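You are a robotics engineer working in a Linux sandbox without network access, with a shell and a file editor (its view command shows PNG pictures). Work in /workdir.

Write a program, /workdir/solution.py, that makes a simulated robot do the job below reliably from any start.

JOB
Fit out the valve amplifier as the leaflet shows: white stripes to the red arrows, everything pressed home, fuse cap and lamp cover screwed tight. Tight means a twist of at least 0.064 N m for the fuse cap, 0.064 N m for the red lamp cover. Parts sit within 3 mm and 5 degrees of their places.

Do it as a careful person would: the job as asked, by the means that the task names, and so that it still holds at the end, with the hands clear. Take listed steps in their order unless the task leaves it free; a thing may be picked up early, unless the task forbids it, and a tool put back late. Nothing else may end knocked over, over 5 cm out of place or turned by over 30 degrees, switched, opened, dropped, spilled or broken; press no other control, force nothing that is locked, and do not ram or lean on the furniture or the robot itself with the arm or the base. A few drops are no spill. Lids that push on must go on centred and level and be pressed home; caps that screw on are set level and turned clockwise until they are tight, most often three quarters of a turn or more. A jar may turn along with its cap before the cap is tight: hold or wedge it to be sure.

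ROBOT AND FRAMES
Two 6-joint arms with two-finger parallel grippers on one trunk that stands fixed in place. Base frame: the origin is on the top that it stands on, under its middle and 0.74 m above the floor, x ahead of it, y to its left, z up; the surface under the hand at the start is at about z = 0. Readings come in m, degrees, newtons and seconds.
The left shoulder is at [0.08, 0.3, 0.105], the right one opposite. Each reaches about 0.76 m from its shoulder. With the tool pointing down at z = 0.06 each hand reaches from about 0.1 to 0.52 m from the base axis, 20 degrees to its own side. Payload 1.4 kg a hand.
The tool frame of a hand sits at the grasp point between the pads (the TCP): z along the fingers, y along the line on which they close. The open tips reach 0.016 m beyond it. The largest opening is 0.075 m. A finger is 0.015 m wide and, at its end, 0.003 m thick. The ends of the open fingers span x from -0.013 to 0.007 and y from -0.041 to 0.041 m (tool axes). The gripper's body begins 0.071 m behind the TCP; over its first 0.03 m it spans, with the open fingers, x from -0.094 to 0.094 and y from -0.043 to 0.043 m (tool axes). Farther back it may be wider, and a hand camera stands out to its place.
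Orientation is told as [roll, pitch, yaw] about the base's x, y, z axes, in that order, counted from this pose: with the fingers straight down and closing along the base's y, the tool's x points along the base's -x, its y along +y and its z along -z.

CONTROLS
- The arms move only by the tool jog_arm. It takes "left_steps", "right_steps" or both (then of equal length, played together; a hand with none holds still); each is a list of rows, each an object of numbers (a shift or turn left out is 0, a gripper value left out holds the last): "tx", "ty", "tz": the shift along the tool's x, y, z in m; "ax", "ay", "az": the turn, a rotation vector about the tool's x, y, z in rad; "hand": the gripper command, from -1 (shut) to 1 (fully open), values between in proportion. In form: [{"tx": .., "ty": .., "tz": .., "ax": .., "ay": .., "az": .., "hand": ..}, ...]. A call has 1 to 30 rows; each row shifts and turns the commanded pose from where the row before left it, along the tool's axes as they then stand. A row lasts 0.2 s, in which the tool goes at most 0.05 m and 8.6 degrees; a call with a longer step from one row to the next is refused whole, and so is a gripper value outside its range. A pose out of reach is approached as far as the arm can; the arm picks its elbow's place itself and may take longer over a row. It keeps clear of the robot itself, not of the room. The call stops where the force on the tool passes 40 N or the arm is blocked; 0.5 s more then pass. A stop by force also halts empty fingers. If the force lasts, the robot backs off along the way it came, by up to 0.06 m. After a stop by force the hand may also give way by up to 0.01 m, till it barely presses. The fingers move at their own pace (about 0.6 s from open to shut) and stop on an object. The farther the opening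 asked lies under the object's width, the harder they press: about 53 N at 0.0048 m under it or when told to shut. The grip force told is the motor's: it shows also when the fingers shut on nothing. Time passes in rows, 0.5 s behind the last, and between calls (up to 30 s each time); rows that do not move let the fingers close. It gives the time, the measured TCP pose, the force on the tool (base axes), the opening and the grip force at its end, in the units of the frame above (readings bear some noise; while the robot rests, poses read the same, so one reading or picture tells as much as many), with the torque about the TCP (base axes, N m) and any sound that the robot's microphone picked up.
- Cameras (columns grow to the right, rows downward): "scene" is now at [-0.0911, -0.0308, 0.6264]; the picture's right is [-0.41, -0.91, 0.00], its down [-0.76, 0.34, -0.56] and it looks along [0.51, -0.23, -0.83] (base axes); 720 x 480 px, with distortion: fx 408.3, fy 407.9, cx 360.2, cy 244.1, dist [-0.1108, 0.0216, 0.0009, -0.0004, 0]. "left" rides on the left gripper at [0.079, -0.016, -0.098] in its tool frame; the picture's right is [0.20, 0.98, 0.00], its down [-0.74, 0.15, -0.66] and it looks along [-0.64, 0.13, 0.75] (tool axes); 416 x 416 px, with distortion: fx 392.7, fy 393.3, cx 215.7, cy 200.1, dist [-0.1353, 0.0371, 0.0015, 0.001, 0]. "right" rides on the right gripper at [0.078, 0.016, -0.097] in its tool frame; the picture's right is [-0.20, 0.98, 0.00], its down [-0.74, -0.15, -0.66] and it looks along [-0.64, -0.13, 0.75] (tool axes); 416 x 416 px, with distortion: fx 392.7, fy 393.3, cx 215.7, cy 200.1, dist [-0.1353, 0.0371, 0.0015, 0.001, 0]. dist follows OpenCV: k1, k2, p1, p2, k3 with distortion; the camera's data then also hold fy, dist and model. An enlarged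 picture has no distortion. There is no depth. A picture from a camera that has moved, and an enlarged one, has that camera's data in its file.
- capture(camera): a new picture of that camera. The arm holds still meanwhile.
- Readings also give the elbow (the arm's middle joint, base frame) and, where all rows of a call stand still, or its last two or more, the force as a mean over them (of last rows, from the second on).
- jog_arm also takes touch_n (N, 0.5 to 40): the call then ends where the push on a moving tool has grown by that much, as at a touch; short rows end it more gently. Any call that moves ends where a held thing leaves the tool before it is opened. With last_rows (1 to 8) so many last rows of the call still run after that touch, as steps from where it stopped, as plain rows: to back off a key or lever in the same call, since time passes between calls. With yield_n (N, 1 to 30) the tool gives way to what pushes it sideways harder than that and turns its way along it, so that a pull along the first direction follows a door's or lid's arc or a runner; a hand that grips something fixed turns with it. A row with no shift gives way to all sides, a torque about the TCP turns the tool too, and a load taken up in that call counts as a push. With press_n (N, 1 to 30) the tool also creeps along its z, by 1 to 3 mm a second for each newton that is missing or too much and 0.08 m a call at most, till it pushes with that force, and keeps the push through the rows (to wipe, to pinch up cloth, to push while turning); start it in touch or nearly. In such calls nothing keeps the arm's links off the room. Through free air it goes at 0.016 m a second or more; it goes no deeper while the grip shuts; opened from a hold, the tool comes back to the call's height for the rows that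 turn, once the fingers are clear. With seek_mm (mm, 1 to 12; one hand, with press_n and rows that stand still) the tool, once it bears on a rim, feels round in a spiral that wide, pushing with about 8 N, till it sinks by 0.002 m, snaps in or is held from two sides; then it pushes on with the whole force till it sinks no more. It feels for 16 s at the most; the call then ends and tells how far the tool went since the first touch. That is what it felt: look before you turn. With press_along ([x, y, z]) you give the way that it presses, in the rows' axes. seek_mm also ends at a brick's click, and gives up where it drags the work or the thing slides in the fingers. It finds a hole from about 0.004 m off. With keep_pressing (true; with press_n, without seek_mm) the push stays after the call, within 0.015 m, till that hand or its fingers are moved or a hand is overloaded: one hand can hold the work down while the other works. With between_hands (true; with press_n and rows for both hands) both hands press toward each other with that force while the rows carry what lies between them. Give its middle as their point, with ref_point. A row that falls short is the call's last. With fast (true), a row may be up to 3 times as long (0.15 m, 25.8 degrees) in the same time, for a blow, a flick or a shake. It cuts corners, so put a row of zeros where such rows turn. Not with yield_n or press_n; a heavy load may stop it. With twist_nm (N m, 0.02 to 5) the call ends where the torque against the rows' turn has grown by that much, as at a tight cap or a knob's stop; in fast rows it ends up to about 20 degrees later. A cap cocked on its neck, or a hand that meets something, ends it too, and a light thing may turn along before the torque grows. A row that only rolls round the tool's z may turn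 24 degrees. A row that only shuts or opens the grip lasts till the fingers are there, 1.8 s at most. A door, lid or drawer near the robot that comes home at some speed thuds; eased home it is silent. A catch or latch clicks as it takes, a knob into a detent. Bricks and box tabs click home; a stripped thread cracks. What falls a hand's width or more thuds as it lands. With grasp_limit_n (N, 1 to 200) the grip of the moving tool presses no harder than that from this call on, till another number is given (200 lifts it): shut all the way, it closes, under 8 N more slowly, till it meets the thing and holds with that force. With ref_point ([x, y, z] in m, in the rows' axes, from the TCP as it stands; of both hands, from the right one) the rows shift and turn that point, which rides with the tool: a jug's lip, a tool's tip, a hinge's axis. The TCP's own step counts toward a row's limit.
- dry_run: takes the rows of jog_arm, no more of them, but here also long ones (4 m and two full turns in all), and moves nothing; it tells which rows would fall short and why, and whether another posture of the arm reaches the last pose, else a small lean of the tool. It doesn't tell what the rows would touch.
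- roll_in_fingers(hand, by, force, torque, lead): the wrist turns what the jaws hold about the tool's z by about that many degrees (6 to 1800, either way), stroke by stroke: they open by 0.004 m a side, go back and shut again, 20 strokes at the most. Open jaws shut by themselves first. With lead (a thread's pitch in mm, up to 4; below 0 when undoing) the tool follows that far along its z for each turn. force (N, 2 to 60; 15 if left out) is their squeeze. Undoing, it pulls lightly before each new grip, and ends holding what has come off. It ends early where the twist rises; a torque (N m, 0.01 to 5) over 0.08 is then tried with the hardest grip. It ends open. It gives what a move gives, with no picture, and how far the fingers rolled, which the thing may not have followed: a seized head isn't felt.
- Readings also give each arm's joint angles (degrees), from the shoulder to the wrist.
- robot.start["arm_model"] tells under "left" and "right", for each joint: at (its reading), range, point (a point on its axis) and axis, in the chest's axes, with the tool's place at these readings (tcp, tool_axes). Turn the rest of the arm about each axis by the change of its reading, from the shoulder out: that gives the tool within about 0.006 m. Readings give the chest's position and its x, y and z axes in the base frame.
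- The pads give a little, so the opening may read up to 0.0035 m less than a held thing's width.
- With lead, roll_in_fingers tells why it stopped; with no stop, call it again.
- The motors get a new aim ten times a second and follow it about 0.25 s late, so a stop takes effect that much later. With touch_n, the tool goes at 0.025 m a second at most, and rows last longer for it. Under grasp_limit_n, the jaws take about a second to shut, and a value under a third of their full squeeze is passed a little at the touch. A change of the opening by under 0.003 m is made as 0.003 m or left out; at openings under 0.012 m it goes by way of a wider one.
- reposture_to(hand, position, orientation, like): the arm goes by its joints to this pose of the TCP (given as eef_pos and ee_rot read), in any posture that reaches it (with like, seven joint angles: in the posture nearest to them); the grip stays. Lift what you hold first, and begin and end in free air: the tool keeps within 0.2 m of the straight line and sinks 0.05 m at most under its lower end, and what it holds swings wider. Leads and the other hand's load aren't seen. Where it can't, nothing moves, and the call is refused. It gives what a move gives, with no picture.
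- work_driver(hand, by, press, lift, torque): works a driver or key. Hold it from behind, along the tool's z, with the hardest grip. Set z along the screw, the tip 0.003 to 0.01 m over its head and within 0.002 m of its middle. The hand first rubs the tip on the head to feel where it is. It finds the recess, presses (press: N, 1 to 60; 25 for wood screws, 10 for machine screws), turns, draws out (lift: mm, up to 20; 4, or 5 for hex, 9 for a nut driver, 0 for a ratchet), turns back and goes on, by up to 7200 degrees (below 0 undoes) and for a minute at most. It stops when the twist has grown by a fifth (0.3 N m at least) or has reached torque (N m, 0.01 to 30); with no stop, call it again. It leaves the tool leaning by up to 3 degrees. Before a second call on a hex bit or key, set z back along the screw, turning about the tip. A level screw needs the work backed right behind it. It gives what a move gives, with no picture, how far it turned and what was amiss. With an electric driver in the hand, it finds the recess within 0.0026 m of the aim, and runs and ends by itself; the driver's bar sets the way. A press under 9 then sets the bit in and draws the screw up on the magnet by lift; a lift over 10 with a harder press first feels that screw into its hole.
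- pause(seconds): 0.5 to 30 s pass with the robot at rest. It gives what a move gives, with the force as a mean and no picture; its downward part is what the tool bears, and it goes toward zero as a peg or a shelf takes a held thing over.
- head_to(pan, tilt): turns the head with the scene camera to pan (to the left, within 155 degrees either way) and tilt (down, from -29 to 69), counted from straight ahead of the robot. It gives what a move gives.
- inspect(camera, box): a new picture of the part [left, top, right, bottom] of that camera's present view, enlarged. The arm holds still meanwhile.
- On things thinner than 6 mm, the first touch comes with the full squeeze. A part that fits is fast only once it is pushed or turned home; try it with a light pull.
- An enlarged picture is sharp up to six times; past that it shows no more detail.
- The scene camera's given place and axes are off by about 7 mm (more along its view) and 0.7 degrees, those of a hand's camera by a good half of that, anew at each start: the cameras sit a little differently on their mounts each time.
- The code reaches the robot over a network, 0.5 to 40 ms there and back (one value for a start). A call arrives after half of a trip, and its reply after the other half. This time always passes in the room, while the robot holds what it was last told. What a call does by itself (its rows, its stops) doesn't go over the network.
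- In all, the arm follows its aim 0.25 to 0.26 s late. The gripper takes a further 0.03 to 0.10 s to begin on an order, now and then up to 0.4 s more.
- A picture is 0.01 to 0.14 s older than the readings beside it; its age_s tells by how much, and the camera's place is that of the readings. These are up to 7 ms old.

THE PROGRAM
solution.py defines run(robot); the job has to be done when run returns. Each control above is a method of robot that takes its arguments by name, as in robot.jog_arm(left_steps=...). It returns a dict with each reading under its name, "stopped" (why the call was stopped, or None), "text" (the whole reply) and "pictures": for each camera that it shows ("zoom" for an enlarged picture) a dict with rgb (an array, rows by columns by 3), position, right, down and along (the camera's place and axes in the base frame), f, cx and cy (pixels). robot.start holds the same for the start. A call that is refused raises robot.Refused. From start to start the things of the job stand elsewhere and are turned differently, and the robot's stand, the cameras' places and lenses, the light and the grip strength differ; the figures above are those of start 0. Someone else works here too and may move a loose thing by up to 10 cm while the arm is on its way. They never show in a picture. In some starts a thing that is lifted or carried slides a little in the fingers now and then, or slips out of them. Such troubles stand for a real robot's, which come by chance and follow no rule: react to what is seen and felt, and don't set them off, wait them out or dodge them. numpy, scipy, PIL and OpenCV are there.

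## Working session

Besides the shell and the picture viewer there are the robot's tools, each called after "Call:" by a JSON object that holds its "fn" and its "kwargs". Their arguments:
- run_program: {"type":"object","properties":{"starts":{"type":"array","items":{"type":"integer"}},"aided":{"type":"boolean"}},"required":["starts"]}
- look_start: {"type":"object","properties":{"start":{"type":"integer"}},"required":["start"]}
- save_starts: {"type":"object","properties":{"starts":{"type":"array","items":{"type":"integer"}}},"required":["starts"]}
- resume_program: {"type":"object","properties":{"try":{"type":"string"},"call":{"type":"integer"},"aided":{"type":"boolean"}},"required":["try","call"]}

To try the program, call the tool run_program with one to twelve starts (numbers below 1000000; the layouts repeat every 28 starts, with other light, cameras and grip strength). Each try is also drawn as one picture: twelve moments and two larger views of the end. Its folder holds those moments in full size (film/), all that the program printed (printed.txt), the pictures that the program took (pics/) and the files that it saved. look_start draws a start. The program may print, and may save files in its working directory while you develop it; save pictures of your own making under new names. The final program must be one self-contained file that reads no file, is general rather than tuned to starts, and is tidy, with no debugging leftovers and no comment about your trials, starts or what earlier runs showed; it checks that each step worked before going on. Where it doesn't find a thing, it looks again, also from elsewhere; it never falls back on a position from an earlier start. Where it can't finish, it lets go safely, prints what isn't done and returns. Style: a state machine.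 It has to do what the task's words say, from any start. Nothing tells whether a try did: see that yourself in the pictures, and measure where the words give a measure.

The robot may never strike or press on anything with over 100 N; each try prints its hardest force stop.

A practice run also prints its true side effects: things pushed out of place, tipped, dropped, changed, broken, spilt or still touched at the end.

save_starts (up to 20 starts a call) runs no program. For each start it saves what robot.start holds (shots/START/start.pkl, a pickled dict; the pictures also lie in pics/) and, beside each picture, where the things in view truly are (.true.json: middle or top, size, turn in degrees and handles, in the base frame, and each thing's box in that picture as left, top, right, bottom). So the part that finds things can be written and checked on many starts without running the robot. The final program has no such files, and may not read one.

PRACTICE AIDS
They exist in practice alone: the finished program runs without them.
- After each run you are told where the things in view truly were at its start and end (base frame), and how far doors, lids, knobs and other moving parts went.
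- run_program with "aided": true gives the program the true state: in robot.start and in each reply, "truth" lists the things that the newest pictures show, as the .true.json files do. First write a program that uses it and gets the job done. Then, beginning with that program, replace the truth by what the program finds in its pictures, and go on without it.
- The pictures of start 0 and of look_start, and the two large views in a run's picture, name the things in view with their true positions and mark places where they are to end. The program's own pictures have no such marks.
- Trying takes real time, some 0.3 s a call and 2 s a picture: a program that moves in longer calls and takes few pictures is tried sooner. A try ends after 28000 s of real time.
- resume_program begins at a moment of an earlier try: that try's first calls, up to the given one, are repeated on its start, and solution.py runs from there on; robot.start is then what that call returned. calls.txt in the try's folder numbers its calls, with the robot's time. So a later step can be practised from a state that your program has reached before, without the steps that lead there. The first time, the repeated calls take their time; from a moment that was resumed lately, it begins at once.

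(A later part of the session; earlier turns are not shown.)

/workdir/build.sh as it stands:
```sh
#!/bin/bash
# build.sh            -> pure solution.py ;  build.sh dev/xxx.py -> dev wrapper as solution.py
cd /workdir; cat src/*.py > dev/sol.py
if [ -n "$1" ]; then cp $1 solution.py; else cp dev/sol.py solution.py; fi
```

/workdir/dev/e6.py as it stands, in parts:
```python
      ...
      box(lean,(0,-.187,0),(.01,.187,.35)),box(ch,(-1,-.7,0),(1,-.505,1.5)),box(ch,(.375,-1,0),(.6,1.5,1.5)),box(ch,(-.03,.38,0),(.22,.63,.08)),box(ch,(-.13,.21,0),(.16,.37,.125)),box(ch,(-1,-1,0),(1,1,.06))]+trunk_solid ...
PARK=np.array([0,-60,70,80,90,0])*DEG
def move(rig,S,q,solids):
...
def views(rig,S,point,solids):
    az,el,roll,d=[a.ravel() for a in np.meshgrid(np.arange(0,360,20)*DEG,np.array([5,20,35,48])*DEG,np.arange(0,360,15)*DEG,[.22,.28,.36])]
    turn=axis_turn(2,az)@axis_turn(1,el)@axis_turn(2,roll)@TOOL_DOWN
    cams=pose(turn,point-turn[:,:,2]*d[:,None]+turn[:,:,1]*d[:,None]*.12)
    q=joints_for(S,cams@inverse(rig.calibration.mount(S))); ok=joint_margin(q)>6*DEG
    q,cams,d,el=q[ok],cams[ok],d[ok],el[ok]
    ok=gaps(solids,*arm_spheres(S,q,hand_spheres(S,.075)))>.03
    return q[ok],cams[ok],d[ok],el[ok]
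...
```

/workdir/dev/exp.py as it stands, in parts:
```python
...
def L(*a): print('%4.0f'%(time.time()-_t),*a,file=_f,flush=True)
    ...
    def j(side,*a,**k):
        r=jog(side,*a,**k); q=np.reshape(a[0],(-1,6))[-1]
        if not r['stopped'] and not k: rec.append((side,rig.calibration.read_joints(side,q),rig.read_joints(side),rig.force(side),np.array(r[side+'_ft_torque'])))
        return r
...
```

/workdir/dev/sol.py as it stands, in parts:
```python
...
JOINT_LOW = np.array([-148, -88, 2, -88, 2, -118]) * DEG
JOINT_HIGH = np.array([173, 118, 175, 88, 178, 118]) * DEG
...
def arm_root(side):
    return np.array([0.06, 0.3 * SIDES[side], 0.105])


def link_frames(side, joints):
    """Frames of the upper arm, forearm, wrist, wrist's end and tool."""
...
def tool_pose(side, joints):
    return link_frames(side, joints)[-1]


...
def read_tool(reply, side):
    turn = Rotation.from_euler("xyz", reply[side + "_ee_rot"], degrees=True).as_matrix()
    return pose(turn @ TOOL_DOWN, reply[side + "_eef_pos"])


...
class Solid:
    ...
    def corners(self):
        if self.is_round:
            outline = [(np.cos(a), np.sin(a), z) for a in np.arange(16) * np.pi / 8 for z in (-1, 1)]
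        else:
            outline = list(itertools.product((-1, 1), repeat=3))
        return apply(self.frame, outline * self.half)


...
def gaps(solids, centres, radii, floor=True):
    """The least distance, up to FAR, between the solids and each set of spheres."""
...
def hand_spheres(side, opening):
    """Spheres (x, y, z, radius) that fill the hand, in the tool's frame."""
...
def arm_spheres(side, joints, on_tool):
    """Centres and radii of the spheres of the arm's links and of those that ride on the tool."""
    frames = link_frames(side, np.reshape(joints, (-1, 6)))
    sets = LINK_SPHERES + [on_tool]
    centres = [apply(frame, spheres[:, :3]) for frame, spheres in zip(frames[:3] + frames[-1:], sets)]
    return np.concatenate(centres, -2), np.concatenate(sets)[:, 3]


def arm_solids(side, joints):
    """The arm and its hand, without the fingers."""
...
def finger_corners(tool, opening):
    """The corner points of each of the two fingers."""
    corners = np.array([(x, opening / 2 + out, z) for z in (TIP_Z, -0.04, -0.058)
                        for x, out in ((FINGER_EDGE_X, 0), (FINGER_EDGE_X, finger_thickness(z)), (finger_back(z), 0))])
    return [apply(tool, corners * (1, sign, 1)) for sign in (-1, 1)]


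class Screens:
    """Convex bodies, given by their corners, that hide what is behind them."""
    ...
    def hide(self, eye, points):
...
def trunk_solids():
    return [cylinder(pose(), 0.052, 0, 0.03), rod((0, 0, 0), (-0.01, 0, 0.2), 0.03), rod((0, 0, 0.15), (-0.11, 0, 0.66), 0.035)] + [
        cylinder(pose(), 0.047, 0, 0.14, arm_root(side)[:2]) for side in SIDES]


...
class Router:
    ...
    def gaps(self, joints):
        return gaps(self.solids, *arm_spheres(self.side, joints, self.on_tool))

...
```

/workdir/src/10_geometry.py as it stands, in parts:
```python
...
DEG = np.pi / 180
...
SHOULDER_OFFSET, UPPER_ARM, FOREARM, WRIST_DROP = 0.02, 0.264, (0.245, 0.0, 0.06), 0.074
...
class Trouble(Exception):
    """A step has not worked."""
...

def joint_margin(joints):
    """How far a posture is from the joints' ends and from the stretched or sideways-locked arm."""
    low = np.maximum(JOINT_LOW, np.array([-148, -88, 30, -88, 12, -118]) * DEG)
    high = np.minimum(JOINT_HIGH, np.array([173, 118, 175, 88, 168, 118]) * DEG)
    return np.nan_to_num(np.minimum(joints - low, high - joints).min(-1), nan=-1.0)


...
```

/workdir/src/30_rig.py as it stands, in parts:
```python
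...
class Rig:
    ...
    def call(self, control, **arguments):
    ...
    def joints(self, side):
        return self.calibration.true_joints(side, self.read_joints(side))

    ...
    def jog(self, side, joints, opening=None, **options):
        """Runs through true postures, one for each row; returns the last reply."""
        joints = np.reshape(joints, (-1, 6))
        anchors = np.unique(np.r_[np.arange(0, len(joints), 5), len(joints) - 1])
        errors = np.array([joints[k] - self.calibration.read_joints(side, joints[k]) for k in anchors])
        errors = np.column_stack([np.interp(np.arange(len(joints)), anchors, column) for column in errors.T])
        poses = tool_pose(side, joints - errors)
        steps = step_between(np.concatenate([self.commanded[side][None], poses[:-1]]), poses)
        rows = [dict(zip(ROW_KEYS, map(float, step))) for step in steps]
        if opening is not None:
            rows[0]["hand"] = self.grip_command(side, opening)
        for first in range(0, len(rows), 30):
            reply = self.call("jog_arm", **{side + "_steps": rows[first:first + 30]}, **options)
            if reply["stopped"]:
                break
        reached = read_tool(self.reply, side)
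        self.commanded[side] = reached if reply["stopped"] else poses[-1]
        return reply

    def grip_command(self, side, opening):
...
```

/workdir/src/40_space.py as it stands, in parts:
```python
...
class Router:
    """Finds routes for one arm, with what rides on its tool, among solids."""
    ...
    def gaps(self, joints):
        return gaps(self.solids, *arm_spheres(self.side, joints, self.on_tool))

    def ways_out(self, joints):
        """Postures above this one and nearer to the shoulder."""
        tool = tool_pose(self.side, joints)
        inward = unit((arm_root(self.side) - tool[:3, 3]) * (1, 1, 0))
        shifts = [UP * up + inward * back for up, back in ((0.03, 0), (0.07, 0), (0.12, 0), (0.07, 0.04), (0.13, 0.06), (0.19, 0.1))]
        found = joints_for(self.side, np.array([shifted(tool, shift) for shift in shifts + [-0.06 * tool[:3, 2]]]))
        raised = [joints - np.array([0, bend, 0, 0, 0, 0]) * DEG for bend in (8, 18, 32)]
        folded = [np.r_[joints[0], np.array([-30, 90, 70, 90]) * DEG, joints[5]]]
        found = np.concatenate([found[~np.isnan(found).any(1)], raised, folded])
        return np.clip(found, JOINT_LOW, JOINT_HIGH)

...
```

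Call:
{"fn": "run_program", "kwargs": {"starts": [0,8], "aided": true}}

```text
start 0: the program ran to its end; ended at 50 s after 56 calls; force stops 0; side effects: none; picture: runs/014_start0/film.png
truly, at the start (base frame, m): white fuse middle [0.283, -0.529, 0.024], turned -86.0 degrees; pilot bulb middle [0.181, -0.356, 0.013], turned -17.0 degrees; tall valve middle [0.213, -0.066, 0.015], turned 26.0 degrees; tall valve middle [0.15, 0.044, 0.015], turned -47.0 degrees; rectifier valve middle [0.391, 0.041, 0.063], turned -90.0 degrees; blue capacitor middle [0.541, 0.01, 0.017], turned -58.0 degrees; blue capacitor middle [0.465, -0.098, 0.016], turned -145.0 degrees; short valve middle [0.126, -0.209, 0.014], turned -171.0 degrees; short valve middle [0.487, -0.154, 0.014], turned -94.0 degrees; short valve middle [0.475, -0.213, 0.014], turned 36.0 degrees; valve shield middle [0.474, -0.571, 0.025], turned -74.0 degrees; valve shield middle [0.344, -0.703, 0.018], turned -149.0 degrees; valve shield middle [0.166, -0.663, 0.018], turned 175.0 degrees; fuse cap middle [0.609, -0.657, 0.009], turned 76.0 degrees; cream knob middle [0.433, -0.689, 0.009], turned 165.0 degrees; cream knob middle [0.19, -0.559, 0.009], turned -74.0 degrees
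truly, at the end (base frame, m): white fuse middle [0.283, -0.529, 0.024], turned -86.0 degrees; pilot bulb middle [0.181, -0.356, 0.013], turned -17.0 degrees; tall valve middle [0.213, -0.066, 0.015], turned 26.0 degrees; tall valve middle [0.15, 0.044, 0.015], turned -47.0 degrees; rectifier valve middle [0.391, 0.041, 0.063], turned -90.0 degrees; blue capacitor middle [0.541, 0.01, 0.017], turned -58.0 degrees; blue capacitor middle [0.465, -0.098, 0.016], turned -145.0 degrees; short valve middle [0.126, -0.209, 0.014], turned -171.0 degrees; short valve middle [0.487, -0.154, 0.014], turned -94.0 degrees; short valve middle [0.475, -0.213, 0.014], turned 36.0 degrees; valve shield middle [0.474, -0.571, 0.025], turned -74.0 degrees; valve shield middle [0.166, -0.663, 0.018], turned 175.0 degrees; red lamp cover middle [0.13, -0.398, 0.009], turned 22.0 degrees; cream knob middle [0.104, -0.464, 0.009], turned -35.0 degrees; cream knob middle [0.19, -0.559, 0.009], turned -74.0 degrees

start 8: the program crashed; ended at 20 s after 35 calls; force stops 0; side effects: amp chassis is still touched; picture: runs/014_start8/film.png
truly, at the start (base frame, m): white fuse middle [0.268, -0.238, 0.024], turned -90.0 degrees; pilot bulb middle [0.083, -0.062, 0.013], turned -139.0 degrees; tall valve middle [0.125, 0.168, 0.015], turned 83.0 degrees; tall valve middle [0.149, 0.279, 0.015], turned -173.0 degrees; rectifier valve middle [0.632, 0.317, 0.017], turned -150.0 degrees; blue capacitor middle [0.53, 0.303, 0.017], turned 2.0 degrees; short valve middle [0.135, 0.072, 0.014], turned -31.0 degrees; short valve middle [0.207, 0.035, 0.014], turned -65.0 degrees; short valve middle [0.335, 0.295, 0.046], turned -91.0 degrees; valve shield middle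 [0.469, -0.326, 0.025], turned -47.0 degrees; valve shield middle [0.316, -0.245, 0.026], turned -144.0 degrees; valve shield middle [0.614, -0.277, 0.018], turned 136.0 degrees; fuse cap middle [0.125, -0.181, 0.009], turned -10.0 degrees; red lamp cover middle [0.285, -0.383, 0.009], turned -55.0 degrees; cream knob middle [0.152, -0.282, 0.009], turned 39.0 degrees; cream knob middle [0.185, -0.129, 0.009], turned -129.0 degrees
truly, at the end (base frame, m): tall valve middle [0.125, 0.168, 0.015], turned 83.0 degrees; tall valve middle [0.149, 0.279, 0.015], turned -173.0 degrees; rectifier valve middle [0.632, 0.317, 0.017], turned -150.0 degrees; blue capacitor middle [0.53, 0.303, 0.017], turned 2.0 degrees; blue capacitor middle [0.153, 0.378, 0.017], turned -101.0 degrees; short valve middle [0.135, 0.072, 0.014], turned -31.0 degrees; short valve middle [0.207, 0.035, 0.014], turned -65.0 degrees; short valve middle [0.335, 0.295, 0.046], turned -91.0 degrees; amplifier chassis middle [0.345, 0.019, 0.062], turned -90.0 degrees; amplifier leaflet middle [0.584, 0.027, 0.133], turned -96.0 degrees; valve rack middle [0.367, 0.325, 0.011], turned -91.0 degrees
Traceback (most recent call last):
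  File "solution.py", line 49, in run
    k=np.argmin(cost); done.append(q[k]); move(rig,S,q[k],sol); p=rig.look(S); n=C.take_in(p,.025); L('cal',S,len(q),n,q[k]/DEG,d[k],el[k]/DEG); keep('cal',p,n=n)
                                          ~~~~^^^^^^^^^^^^^^^^
  File "solution.py", line 12, in move
    r=rig.jog(S,rows,fast=True); L('move',S,len(route),len(rows),'plan %.2f sim %.1f'%(t1,r['clock']-c),r['stopped'],(rig.joints(S)-q)/DEG,extra(r)[:200])
  File "/workdir/dev/sol.py", line 573, in jog
    reply = self.call("jog_arm", **{side + "_steps": rows[first:first + 30]}, **options)
  File "solution.py", line 26, in spy
    r=call(control,**k)
  File "/workdir/dev/sol.py", line 493, in call
    raise Trouble(f"{control} was refused: {refusal}") from None
sol.Trouble: jog_arm was refused: row 1 steps farther than a row can; nothing moved
```

```bash
cd /workdir; cat runs/014_start0/log.txt runs/014_start8/log.txt
```

```text
   6 move left 2 8 plan 0.00 sim 2.2 None [ 0.3 -0.7  2.  -1.3  0.5  0. ] 
  10 move right 2 9 plan 0.00 sim 2.4 None [-1.6  0.2  0.4 -0.3 -2.3 -0.1] 
  15 scene 100
  58 move left 2 11 plan 0.00 sim 2.9 None [-0.5 -0.7 -0.1  0.5  0.2 -0.5] 
  59 cal left 57 55 [ 37.6  48.6  36.1  71.6  50.9 108. ] 0.28 5.0
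  62 move left 2 4 plan 0.00 sim 1.5 None [-0.2 -0.2 -0.5  0.7 -0.5 -0.1] 
  63 cal left 11 32 [ 53.7  53.2  44.8  28.5  61.2 108.2] 0.28 35.0
  65 move left 3 22 plan 0.04 sim 5.1 None [-0.2 -0.3 -0.  -0.4  0.2 -0.1] 
  66 cal left 63 79 [  77.    47.2   52.9   57.2  129.9 -105.7] 0.22 20.0
  66 move left 2 4 plan 0.00 sim 1.5 None [ 0.3  0.4 -0.  -0.1  0.2  0.1] 
  67 cal left 31 60 [  70.4   31.9   78.4   22.1  109.2 -107.3] 0.28 48.0
  68 move left 2 5 plan 0.00 sim 1.8 None [-0.2 -0.5  0.4 -0.7 -0.  -0.3] 
  68 cal left 47 77 [ 84.5  47.3  56.3  51.4 146.  -71.7] 0.28 48.0
  69 move left 2 4 plan 0.00 sim 1.6 None [ 0.6 -0.1  1.8 -1.1  0.6  0.3] 
  70 cal left 48 76 [ 67.4  46.1  37.8  67.9 105.1 -81. ] 0.28 48.0
  71 move left 2 11 plan 0.01 sim 2.6 None [ 37.2  26.1  -8.3  -1.9  22.3 -14. ] left hand out of reach, approached as far as the arm can: row 9 (row 9: the arm can't take that pose from this posture; short by 0.061 m and 13.0 degrees)
  74 move right 2 10 plan 0.00 sim 2.6 None [ 0.2 -0.4 -0.4  0.7  0.5 -0.6] 
  74 cal right 279 50 [ -3.9   9.9 101.3  62.2  54.4  92. ] 0.22 5.0
  77 move right 2 5 plan 0.00 sim 1.7 None [-0.4 -0.  -0.3  0.7  0.3 -0.4] 
  78 cal right 230 50 [-39.4  11.6  88.2  79.6  52.3  85.4] 0.28 5.0
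  86 move right 3 23 plan 0.01 sim 5.2 None [ 0.   0.2 -0.3  0.2 -0.4  0.1] 
  87 cal right 250 68 [ 46.3   0.7 114.3  70.  127.3 -87.4] 0.22 5.0
  91 move right 2 10 plan 0.00 sim 2.8 None [ 0.7 -0.2  0.1  0.   0.6  0.1] 
  92 cal right 226 59 [  6.    5.4  98.2  78.5 100.7 -37.3] 0.22 35.0
  95 move right 2 6 plan 0.00 sim 1.9 None [-0.3  0.2 -0.1  0.3 -0.1  0.1] 
  96 cal right 251 68 [ 31.1   4.3 106.7  75.6 119.1 -58.8] 0.22 20.0
  98 move right 2 6 plan 0.00 sim 1.9 None [ 0.3  0.3 -0.1  0.2 -0.   0.3] 
 100 cal right 251 67 [  37.5  -18.7  132.5   55.2  128.5 -111.3] 0.22 5.0
 104 move right 2 12 plan 0.00 sim 3.3 None [ 0.2  0.2  0.4 -0.5  0.  -0.1] 
   2 move left 2 9 plan 0.01 sim 2.3 None [16.1 21.3  1.1  0.4 14.2  5.9] left hand out of reach, approached as far as the arm can: row 7 (row 7: the arm can't take that pose from this posture; short by 0.033 m and 6.0 degrees)
   4 move right 2 8 plan 0.00 sim 2.2 None [-0.8  0.1  0.6 -0.5 -0.9  0.1] 
   6 scene 100
  44 move left 2 12 plan 0.00 sim 3.6 None [-5.5  8.4  1.1 -0.6 -8.7  2.5] 
  45 cal left 222 24 [ 50.2  24.8  82.6  80.2 127.  -95.3] 0.22 5.0
  54 move left 2 9 plan 0.00 sim 2.5 None [ -9.4   7.7   3.    6.6 -15.2  -0.4] 
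  56 cal left 161 34 [  67.6   33.2   60.3   75.1  131.3 -111.7] 0.28 5.0
```

```bash
cd /tmp/w; cat > t.py <<'E'
import sys; sys.path.insert(0,'/workdir/dev')
from e6 import *
import json,glob
P=[]
for i in range(28):
    for t in json.load(open(f'/workdir/shots/{i}/pics/000_scene.true.json'))['things']: P.append(t['centre'])
P=np.array(P); rng=np.random.default_rng(0); P=np.repeat(P,4,0)+rng.normal(0,.025,(len(P)*4,3))*(1,1,0)
eye=np.array([-.091,-.01,.626]); res=[]
for S in ('right','left'):
  res=[]
  for q0 in (-20,0,30,60,120,150,165):
   for q1 in (-60,-45,-30,-10,10,30):
    for q2 in (60,80,100,120,140,160):
     for q3 in (-60,-20,20,50,80):
      q=np.array([q0,q1,q2,q3,90,0])*DEG; f=link_frames(S,q); w=f[3][:3,3]-arm_root(S); rad=w[:2]@[np.cos(q[0]),-SIDES[S]*np.sin(q[0])]
      c,r=arm_spheres(S,q,hand_spheres(S,.075))
      if rad<.06 or (c[0,7:,2]-r[7:]).min()<.15 or (abs(c[0,:,1])+r).max()>.39 or gaps(trunk_solids(),c,r)[0]<.03: continue
      h=Screens([s.corners() for s in arm_solids(S,q)]+finger_corners(f[-1],.075)).hide(eye,P).mean()
      res.append((h,q0,q1,q2,q3,rad,f[-1][:3,3]*1000))
  res.sort(key=lambda x:x[0])
  for q0 in (0,30,60,120,150,165):
    for r in [r for r in res if r[1]==q0][:2]: print(S,'%.3f'%r[0],r[1:5],'%.3f'%r[5],r[6])
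  q=PARK; print(Screens([s.corners() for s in arm_solids(S,q)]).hide(eye,P).mean())
E
python3 t.py; cat /workdir/runs/014_start8/calls.txt | head -5
```

```text
right 0.015 (0, -45, 100, 20) 0.071 [ 303.1 -300.   501. ]
right 0.033 (0, -30, 80, -20) 0.074 [ 255.4 -300.   723.2]
right 0.107 (30, -10, 60, -60) 0.110 [ 168.1 -237.6  812.7]
right 0.107 (30, -10, 60, -20) 0.160 [ 303.8 -159.2  754.5]
right 0.110 (60, -10, 60, -60) 0.110 [ 122.4 -191.9  812.7]
right 0.110 (60, -10, 60, -20) 0.160 [200.8 -56.2 754.5]
right 0.117 (120, -10, 60, -60) 0.110 [  -2.4 -191.9  812.7]
right 0.016 (150, 30, 80, -60) 0.459 [-472.7    7.6  427. ]
right 0.016 (150, 30, 80, -20) 0.477 [-496.9   21.5  262.2]
right 0.004 (165, 30, 80, -60) 0.459 [-534.1 -140.8  427. ]
right 0.004 (165, 30, 80, -20) 0.477 [-561.1 -133.6  262.2]
0.007254464285714286
left 0.001 (0, -45, 100, 20) 0.071 [303.1 300.  501. ]
left 0.001 (0, -45, 100, 50) 0.071 [280.3 300.  376.7]
left 0.005 (30, -10, 60, -60) 0.110 [168.1 237.6 812.7]
left 0.005 (30, -10, 60, -20) 0.160 [303.8 159.2 754.5]
left 0.004 (60, -10, 60, -60) 0.110 [122.4 191.9 812.7]
left 0.004 (60, -10, 60, -20) 0.160 [200.8  56.2 754.5]
left 0.006 (120, -10, 60, -60) 0.110 [ -2.4 191.9 812.7]
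left 0.000 (150, 30, 60, -60) 0.434 [-420.9   22.4  579.7]
left 0.000 (150, 30, 60, -20) 0.467 [-492.4  -18.9  434.5]
left 0.000 (165, 10, 60, -60) 0.288 [-288.3  206.7  734.2]
left 0.000 (165, 10, 60, -20) 0.332 [-411.3  173.7  625.9]
0.0011160714285714285
1 2.3 s jog_arm
2 4.5 s jog_arm
3 5.5 s head_to
4 5.6 s capture
5 5.6 s inspect
```

```bash
cd /workdir; python3 - <<'E'
s=open('src/10_geometry.py').read()
s=s.replace('''def joint_margin(joints):''','''def wrist_room(joints):
    """How far the wrist is from coming over the first joint's axis, where the arm loses its way."""
    q = np.moveaxis(np.asarray(joints), -1, 0)
    return (SHOULDER_OFFSET + UPPER_ARM * np.sin(q[1]) + FOREARM[0] * np.sin(q[1] + q[2]) - FOREARM[2] * np.cos(q[1] + q[2])
            + WRIST_DROP * np.sin(q[1] + q[2] + q[3]) - 0.04)


def joint_margin(joints):''')
open('src/10_geometry.py','w').write(s)
s=open('src/40_space.py').read()
s=s.replace('''        return gaps(self.solids, *arm_spheres(self.side, joints, self.on_tool))''','''        return np.minimum(gaps(self.solids, *arm_spheres(self.side, joints, self.on_tool)), wrist_room(joints))''')
s=s.replace("np.array([-30, 90, 70, 90])","np.array([-20, 100, 60, 90])")
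open('src/40_space.py','w').write(s)
s=open('src/30_rig.py').read()
s=s.replace('''            if reply["stopped"]:
                break
        reached = read_tool(self.reply, side)
        self.commanded[side] = reached if reply["stopped"] else poses[-1]
        return reply
''','''            if reply["stopped"] or "out of reach" in reply["text"]:
                self.relax(side)
                raise Trouble(f"the {side} arm did not get through its move: {reply['stopped'] or 'out of reach'}")
        self.commanded[side] = poses[-1]
        return reply

    def relax(self, side):
        """Makes the pose in which the arm stands its commanded one."""
        self.call("reposture_to", hand=side, position=self.reply[side + "_eef_pos"], orientation=self.reply[side + "_ee_rot"])
        self.commanded[side] = read_tool(self.reply, side)
''')
open('src/30_rig.py','w').write(s)
s=open('dev/e6.py').read()
s=s.replace("[0,-60,70,80,90,0]","[0,-45,100,20,90,0]")
s=s.replace("    r=rig.jog(S,rows,fast=True);","    try: r=rig.jog(S,rows,fast=True)\n    except Trouble as e: L('TROUBLE',e,route/DEG,rig.joints(S)/DEG); return\n    pass;")
s=s.replace("ok=gaps(solids,*arm_spheres(S,q,hand_spheres(S,.075)))>.03","ok=Router(S,solids,hand_spheres(S,.075)).gaps(q)>.03")
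open('dev/e6.py','w').write(s)
E
./build.sh dev/e6.py; cd /tmp/w; python3 -c "
import sys; sys.path.insert(0,'/workdir/dev')
from e6 import *
print(wrist_room(PARK)+.04)"
```

```text
0.07107998558188272
```

Call:
{"fn": "run_program", "kwargs": {"starts": [1,2,5,8], "aided": true}}

```text
start 1: the program ran to its end; ended at 48 s after 57 calls; force stops 0; side effects: none; picture: runs/015_start1/film.png
truly, at the start (base frame, m): white fuse middle [0.268, -0.538, 0.024], turned -90.0 degrees; tall valve middle [0.533, 0.03, 0.015], turned -57.0 degrees; tall valve middle [0.157, 0.087, 0.015], turned -118.0 degrees; rectifier valve middle [0.512, -0.041, 0.018], turned -169.0 degrees; blue capacitor middle [0.347, 0.122, 0.017], turned 86.0 degrees; blue capacitor middle [0.483, -0.178, 0.017], turned -32.0 degrees; short valve middle [0.171, -0.176, 0.014], turned 6.0 degrees; short valve middle [0.122, -0.045, 0.014], turned 176.0 degrees; short valve middle [0.055, -0.114, 0.014], turned -87.0 degrees; valve shield middle [0.58, -0.596, 0.017], turned -179.0 degrees; valve shield middle [0.419, -0.601, 0.026], turned -160.0 degrees; valve shield middle [0.484, -0.266, 0.018], turned 77.0 degrees; fuse cap middle [0.606, -0.634, 0.009], turned 49.0 degrees; red lamp cover middle [0.325, -0.543, 0.016], turned 108.0 degrees; cream knob middle [0.144, -0.321, 0.009], turned 171.0 degrees; cream knob middle [0.329, -0.702, 0.009], turned 132.0 degrees
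truly, at the end (base frame, m): white fuse middle [0.268, -0.538, 0.024], turned -90.0 degrees; pilot bulb middle [0.111, -0.42, 0.013], turned -164.0 degrees; tall valve middle [0.533, 0.03, 0.015], turned -57.0 degrees; tall valve middle [0.157, 0.087, 0.015], turned -118.0 degrees; rectifier valve middle [0.512, -0.041, 0.018], turned -169.0 degrees; blue capacitor middle [0.347, 0.122, 0.017], turned 86.0 degrees; blue capacitor middle [0.483, -0.178, 0.017], turned -32.0 degrees; short valve middle [0.171, -0.176, 0.014], turned 6.0 degrees; short valve middle [0.122, -0.045, 0.014], turned 176.0 degrees; short valve middle [0.055, -0.114, 0.014], turned -87.0 degrees; valve shield middle [0.58, -0.596, 0.017], turned -179.0 degrees; valve shield middle [0.419, -0.601, 0.026], turned -160.0 degrees; valve shield middle [0.484, -0.266, 0.018], turned 77.0 degrees; red lamp cover middle [0.325, -0.543, 0.016], turned 108.0 degrees; cream knob middle [0.144, -0.321, 0.009], turned 171.0 degrees; cream knob middle [0.329, -0.702, 0.009], turned 132.0 degrees

start 2: the program ran to its end; ended at 50 s after 56 calls; force stops 0; side effects: none; picture: runs/015_start2/film.png
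truly, at the start (base frame, m): white fuse middle [0.268, -0.188, 0.024], turned -90.0 degrees; pilot bulb middle [0.397, -0.225, 0.021], turned 85.0 degrees; tall valve middle [0.161, 0.404, 0.015], turned 171.0 degrees; tall valve middle [0.391, 0.329, 0.058], turned -90.0 degrees; rectifier valve middle [0.204, 0.466, 0.017], turned 93.0 degrees; blue capacitor middle [0.514, 0.323, 0.017], turned -17.0 degrees; blue capacitor middle [0.47, 0.249, 0.017], turned 152.0 degrees; short valve middle [0.206, 0.201, 0.014], turned -166.0 degrees; short valve middle [0.136, 0.022, 0.014], turned 166.0 degrees; short valve middle [0.573, 0.398, 0.014], turned 95.0 degrees; valve shield middle [0.549, -0.231, 0.018], turned -41.0 degrees; valve shield middle [0.472, -0.112, 0.018], turned -27.0 degrees; valve shield middle [0.049, -0.149, 0.018], turned 138.0 degrees; fuse cap middle [0.145, -0.227, 0.009], turned 176.0 degrees; red lamp cover middle [0.281, -0.217, 0.016], turned 15.0 degrees; cream knob middle [0.439, -0.354, 0.009], turned -171.0 degrees
truly, at the end (base frame, m): pilot bulb middle [0.397, -0.225, 0.021], turned 85.0 degrees; tall valve middle [0.161, 0.404, 0.015], turned 171.0 degrees; tall valve middle [0.391, 0.329, 0.058], turned -90.0 degrees; rectifier valve middle [0.204, 0.466, 0.017], turned 93.0 degrees; blue capacitor middle [0.514, 0.323, 0.017], turned -17.0 degrees; blue capacitor middle [0.47, 0.249, 0.017], turned 152.0 degrees; short valve middle [0.206, 0.201, 0.014], turned -166.0 degrees; short valve middle [0.136, 0.022, 0.014], turned 166.0 degrees; short valve middle [0.573, 0.398, 0.014], turned 95.0 degrees; valve shield middle [0.549, -0.231, 0.018], turned -41.0 degrees; valve shield middle [0.472, -0.112, 0.018], turned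 -27.0 degrees

start 5: the program ran to its end; ended at 47 s after 56 calls; force stops 0; side effects: none; picture: runs/015_start5/film.png
truly, at the start (base frame, m): pilot bulb middle [0.286, -0.493, 0.021], turned -128.0 degrees; tall valve middle [0.425, 0.078, 0.017], turned 157.0 degrees; tall valve middle [0.164, 0.035, 0.015], turned -37.0 degrees; rectifier valve middle [0.122, -0.035, 0.017], turned -109.0 degrees; blue capacitor middle [0.025, 0.109, 0.017], turned 66.0 degrees; blue capacitor middle [0.521, 0.143, 0.017], turned 162.0 degrees; short valve middle [0.43, -0.094, 0.014], turned 165.0 degrees; short valve middle [0.133, 0.219, 0.014], turned 1.0 degrees; short valve middle [0.145, -0.178, 0.014], turned 89.0 degrees; valve shield middle [0.05, -0.154, 0.018], turned -47.0 degrees; valve shield middle [0.528, -0.408, 0.018], turned -93.0 degrees; valve shield middle [0.433, -0.235, 0.018], turned 59.0 degrees; red lamp cover middle [0.284, -0.392, 0.017], turned 103.0 degrees; cream knob middle [0.26, -0.599, 0.009], turned -32.0 degrees; cream knob middle [0.336, -0.45, 0.017], turned 179.0 degrees; cream knob middle [0.378, -0.573, 0.009], turned -67.0 degrees
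truly, at the end (base frame, m): tall valve middle [0.425, 0.078, 0.017], turned 157.0 degrees; tall valve middle [0.164, 0.035, 0.015], turned -37.0 degrees; rectifier valve middle [0.122, -0.035, 0.017], turned -109.0 degrees; blue capacitor middle [0.025, 0.109, 0.017], turned 66.0 degrees; blue capacitor middle [0.521, 0.143, 0.017], turned 162.0 degrees; short valve middle [0.43, -0.094, 0.014], turned 165.0 degrees; short valve middle [0.133, 0.219, 0.014], turned 1.0 degrees; short valve middle [0.145, -0.178, 0.014], turned 89.0 degrees; valve shield middle [0.05, -0.154, 0.018], turned -47.0 degrees; valve shield middle [0.433, -0.235, 0.018], turned 59.0 degrees

start 8: the program ran to its end; ended at 48 s after 56 calls; force stops 0; side effects: none; picture: runs/015_start8/film.png
truly, at the start (base frame, m): white fuse middle [0.268, -0.238, 0.024], turned -90.0 degrees; pilot bulb middle [0.083, -0.062, 0.013], turned -139.0 degrees; tall valve middle [0.125, 0.168, 0.015], turned 83.0 degrees; tall valve middle [0.149, 0.279, 0.015], turned -173.0 degrees; rectifier valve middle [0.632, 0.317, 0.017], turned -150.0 degrees; blue capacitor middle [0.53, 0.303, 0.017], turned 2.0 degrees; short valve middle [0.135, 0.072, 0.014], turned -31.0 degrees; short valve middle [0.207, 0.035, 0.014], turned -65.0 degrees; short valve middle [0.335, 0.295, 0.046], turned -91.0 degrees; valve shield middle [0.469, -0.326, 0.025], turned -47.0 degrees; valve shield middle [0.316, -0.245, 0.026], turned -144.0 degrees; valve shield middle [0.614, -0.277, 0.018], turned 136.0 degrees; fuse cap middle [0.125, -0.181, 0.009], turned -10.0 degrees; red lamp cover middle [0.285, -0.383, 0.009], turned -55.0 degrees; cream knob middle [0.152, -0.282, 0.009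], turned 39.0 degrees; cream knob middle [0.185, -0.129, 0.009], turned -129.0 degrees
truly, at the end (base frame, m): tall valve middle [0.125, 0.168, 0.015], turned 83.0 degrees; tall valve middle [0.149, 0.279, 0.015], turned -173.0 degrees; rectifier valve middle [0.632, 0.317, 0.017], turned -150.0 degrees; blue capacitor middle [0.53, 0.303, 0.017], turned 2.0 degrees; blue capacitor middle [0.153, 0.378, 0.017], turned -101.0 degrees; short valve middle [0.135, 0.072, 0.014], turned -31.0 degrees; short valve middle [0.207, 0.035, 0.014], turned -65.0 degrees; short valve middle [0.335, 0.295, 0.046], turned -91.0 degrees
```

```bash
cd /workdir; grep -h -v "None" runs/015_start*/log.txt | cut -c1-200; grep -h None runs/015_start8/log.txt
```

```text
  13 scene 100
  46 cal left 55 81 [ 26.7  37.3  54.1  61.2  33.  110.1] 0.36 20.0
  47 cal left 12 42 [ 45.9  45.9  50.9  31.4  43.6 105.3] 0.36 35.0
  49 cal left 64 90 [58.6 31.9 60.  58.3 77.9 63. ] 0.28 48.0
  51 cal left 32 62 [  80.4   47.8   48.    49.6  131.2 -101.3] 0.28 35.0
  53 cal left 47 77 [ 68.5  41.7  45.5  64.6 105.3 -80.1] 0.28 48.0
  56 cal left 47 76 [  61.4   38.3   52.    58.    91.6 -103.8] 0.28 48.0
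  68 cal right 274 42 [-7.8 15.5 99.2 67.5 46.3 81.2] 0.22 5.0
  71 cal right 223 45 [-38.   10.7  86.9  80.5  52.5  87.2] 0.28 5.0
  75 cal right 258 77 [-13.2 -28.1 137.8  45.   56.3 111.1] 0.22 5.0
  83 TROUBLE the right arm did not get through its move: out of reach [[-12.8 -27.6 137.2  44.9  56.3 111.9]
 [-24.7 -29.6 127.1  65.   51.9  98.3]
 [ 40.    5.4 101.1  88.  129.5 -68.6]
 [ 31.7   2.4 113.9  73.8 131.4 -79.2]] [ 34.7   1.9 104.1  85.4 123.4 -55.7]
  83 cal right 266 83 [ 31.7   2.4 113.9  73.8 131.4 -79.2] 0.22 5.0
  87 cal right 283 70 [ 15.8   7.3  95.   81.7 100.  -27.3] 0.22 35.0
  91 cal right 283 51 [ -1.9   1.3 100.9  75.5  79.5  38.6] 0.22 35.0
  14 scene 100
  52 cal left 230 49 [ 43.9  15.6  94.5  75.3 126.5 -96.8] 0.22 5.0
  55 cal left 182 38 [  66.1   25.9   70.7   75.5  133.  -106.9] 0.28 5.0
  58 cal left 296 67 [  6.8 -18.3 131.5  41.5  56.4 111.1] 0.22 5.0
  60 cal left 285 50 [19.1 26.7 82.8 76.4 47.  63.4] 0.22 5.0
  61 cal left 316 63 [ 14.9   8.7 101.7  63.8  54.5  90.6] 0.22 5.0
  62 cal left 315 64 [ 11.1   3.8 111.3  55.4  48.6  99.8] 0.22 5.0
  67 cal right 88 42 [ 40.1  46.6  50.2  60.1  56.4 108.5] 0.22 5.0
  70 cal right 195 27 [18.6 25.8 67.1 78.7 54.6 94.8] 0.28 5.0
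  78 cal right 152 71 [  76.8   39.3   66.3   68.1  135.2 -106.9] 0.22 5.0
  80 cal right 207 50 [ 69.2  31.9  72.5  79.5 126.4 -90.5] 0.22 5.0
  83 cal right 181 62 [  72.7   40.1   60.6   81.7  129.6 -105.3] 0.22 5.0
  86 cal right 180 62 [ 72.3  33.8  70.8  72.5 128.4 -99.1] 0.22 5.0
  16 scene 100
  50 cal left 163 60 [21.5 20.8 80.4 73.4 44.3 87.6] 0.28 5.0
  53 cal left 85 30 [ 37.9  42.7  60.1  50.3  33.4 103.9] 0.28 20.0
  58 cal left 216 81 [ 82.1  34.9  70.8  81.9 133.6 -84.8] 0.22 5.0
  59 cal left 142 35 [  79.4   28.6   80.    49.5  123.9 -106.7] 0.22 20.0
  60 cal left 182 55 [  83.2   33.5   74.7   65.7  135.7 -110.6] 0.22 5.0
  61 cal left 184 60 [ 81.4  38.   63.7  75.4 131.  -99.1] 0.22 5.0
  64 cal right 258 64 [20.7 22.8 85.4 70.8 52.3 85.7] 0.22 5.0
  67 cal right 174 50 [-14.5 -12.7 109.7  69.8  56.  103.2] 0.28 5.0
  79 cal right 263 69 [ 73.1  14.5  98.1  81.2 126.4 -72.6] 0.22 5.0
  83 cal right 200 49 [  70.6  -25.4  138.    61.9  135.3 -108. ] 0.22 5.0
  86 cal right 234 66 [ 68.6  -1.4 114.2  73.4 126.8 -97.5] 0.22 5.0
  88 cal right 231 69 [ 74.6  -4.9 122.8  67.9 133.9 -88.5] 0.22 5.0
  12 scene 100
  49 cal left 222 48 [ 50.2  24.8  82.5  80.2 127.  -95.3] 0.22 5.0
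  51 cal left 160 36 [  67.4   32.9   60.7   74.9  131.2 -111.9] 0.28 5.0
  55 cal left 259 65 [ 23.   -4.2 113.7  49.5  68.5  95.1] 0.22 20.0
  56 cal left 251 54 [26.8 35.5 68.1 78.7 50.1 67.3] 0.22 5.0
  57 cal left 275 61 [21.7 17.6 92.1 64.3 54.2 86.3] 0.22 5.0
  58 cal left 275 67 [ 23.1  -1.2 117.4  38.9  57.6 111.8] 0.22 5.0
  63 cal right 130 38 [ 36.3  43.   53.5  65.7  58.2 109.6] 0.22 5.0
  68 cal right 222 34 [10.8 21.2 74.2 79.2 53.6 91.9] 0.28 5.0
  83 cal right 184 61 [ 72.1  34.4  71.4  70.8 128.5 -99.4] 0.22 5.0
  85 cal right 235 56 [ 66.2  29.8  78.   79.9 127.6 -81.3] 0.22 5.0
  88 cal right 211 58 [  70.5   19.7   94.9   56.   131.1 -108. ] 0.22 5.0
  90 cal right 215 58 [  67.7   25.1   82.4   67.9  125.3 -110.9] 0.22 5.0
   4 move left 2 11 plan 0.00 sim 3.0 None [-1.3 -0.4  0.6 -0.1 -1.3  0.3] 
   8 move right 2 8 plan 0.00 sim 2.1 None [ 1.   0.3 -0.2  0.2  1.  -0.2] 
  48 move left 2 13 plan 0.00 sim 3.3 None [-0.4 -0.4  0.3 -0.6 -0.4  0. ] 
  50 move left 2 4 plan 0.00 sim 1.5 None [-0.4  0.1 -0.4  0.4 -0.3 -0. ] 
  54 move left 3 21 plan 0.02 sim 4.9 None [ 0.6  0.3 -0.6  0.5  0.3  0.2] 
  55 move left 2 4 plan 0.00 sim 1.5 None [-0.1 -0.7  1.1 -1.   0.4  1. ] 
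  56 move left 2 3 plan 0.00 sim 1.3 None [ 0.6  0.7 -0.7  0.4 -0.3  0.2] 
  57 move left 2 3 plan 0.00 sim 1.3 None [-0.4  0.4 -0.4  0.4 -0.5 -0. ] 
  59 move left 2 11 plan 0.00 sim 2.8 None [ 2.6 -0.   0.6  0.2  2.  -0.2] 
  63 move right 2 11 plan 0.01 sim 2.9 None [-0.1 -0.5  0.2 -0.3  0.2 -0.1] 
  67 move right 2 5 plan 0.00 sim 1.9 None [ 0.5  0.1  0.3 -0.4  0.1  0.7] 
  81 move right 3 28 plan 0.03 sim 6.2 None [-0.1 -0.2 -0.6  0.6 -0.4  0.4] 
  84 move right 2 3 plan 0.00 sim 1.3 None [ 0.5  0.7 -0.8  0.   0.5 -0.1] 
  88 move right 2 3 plan 0.00 sim 1.3 None [-0.6  0.4 -0.6  0.1 -0.4 -0.1] 
  90 move right 2 2 plan 0.00 sim 1.1 None [ 0.2 -0.3 -0.3  0.1  0.3 -0. ] 
  96 move right 2 13 plan 0.00 sim 3.3 None [-0.5 -0.5  0.5  0.  -0.2  0. ] 
```

```bash
cd /workdir; python3 - <<'E'
s=open('src/30_rig.py').read()
s=s.replace("poses = tool_pose(side, joints - errors)","poses = tool_pose(side, np.clip(joints - errors, JOINT_LOW, JOINT_HIGH))")
open('src/30_rig.py','w').write(s)
import pickle
r=pickle.load(open('shots/3/start.pkl','rb')); print([(j['range']) for j in r['arm_model']['right']['joints']] if 'joints' in r['arm_model']['right'] else r['arm_model']['right'])
E
./build.sh dev/e6.py
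```

```text
{'at': [-62.25, 20.71, 0.0, 80.63, 76.83, 89.86, -61.99], 'range': [[-148.0, 173.0], [-88.0, 118.0], [0.0, 0.0], [2.0, 175.0], [-88.0, 88.0], [2.0, 178.0], [-118.0, 118.0]], 'point': [[0.06, -0.3, -0.0409], [0.0693, -0.3177, 0.0], [0.0693, -0.3177, 0.0], [0.1128, -0.4003, 0.247], [0.2301, -0.6234, 0.2576], [0.2496, -0.6604, 0.1849], [0.2318, -0.6264, 0.1484]], 'axis': [[0.0, 0.0, 1.0], [0.885, 0.4656, 0.0], [0.0, 0.0, 0.0], [0.885, 0.4656, 0.0], [0.885, 0.4656, 0.0], [-0.4653, 0.8846, -0.0319], [0.017, -0.0271, -0.9995]], 'slides': [False, False, False, False, False, False, False], 'tcp': [0.19, -0.6298, 0.0167], 'tool_axes': [[-0.9998, 0.0043, -0.0171], [0.0047, 0.9996, -0.027], [0.017, -0.0271, -0.9995]]}
```

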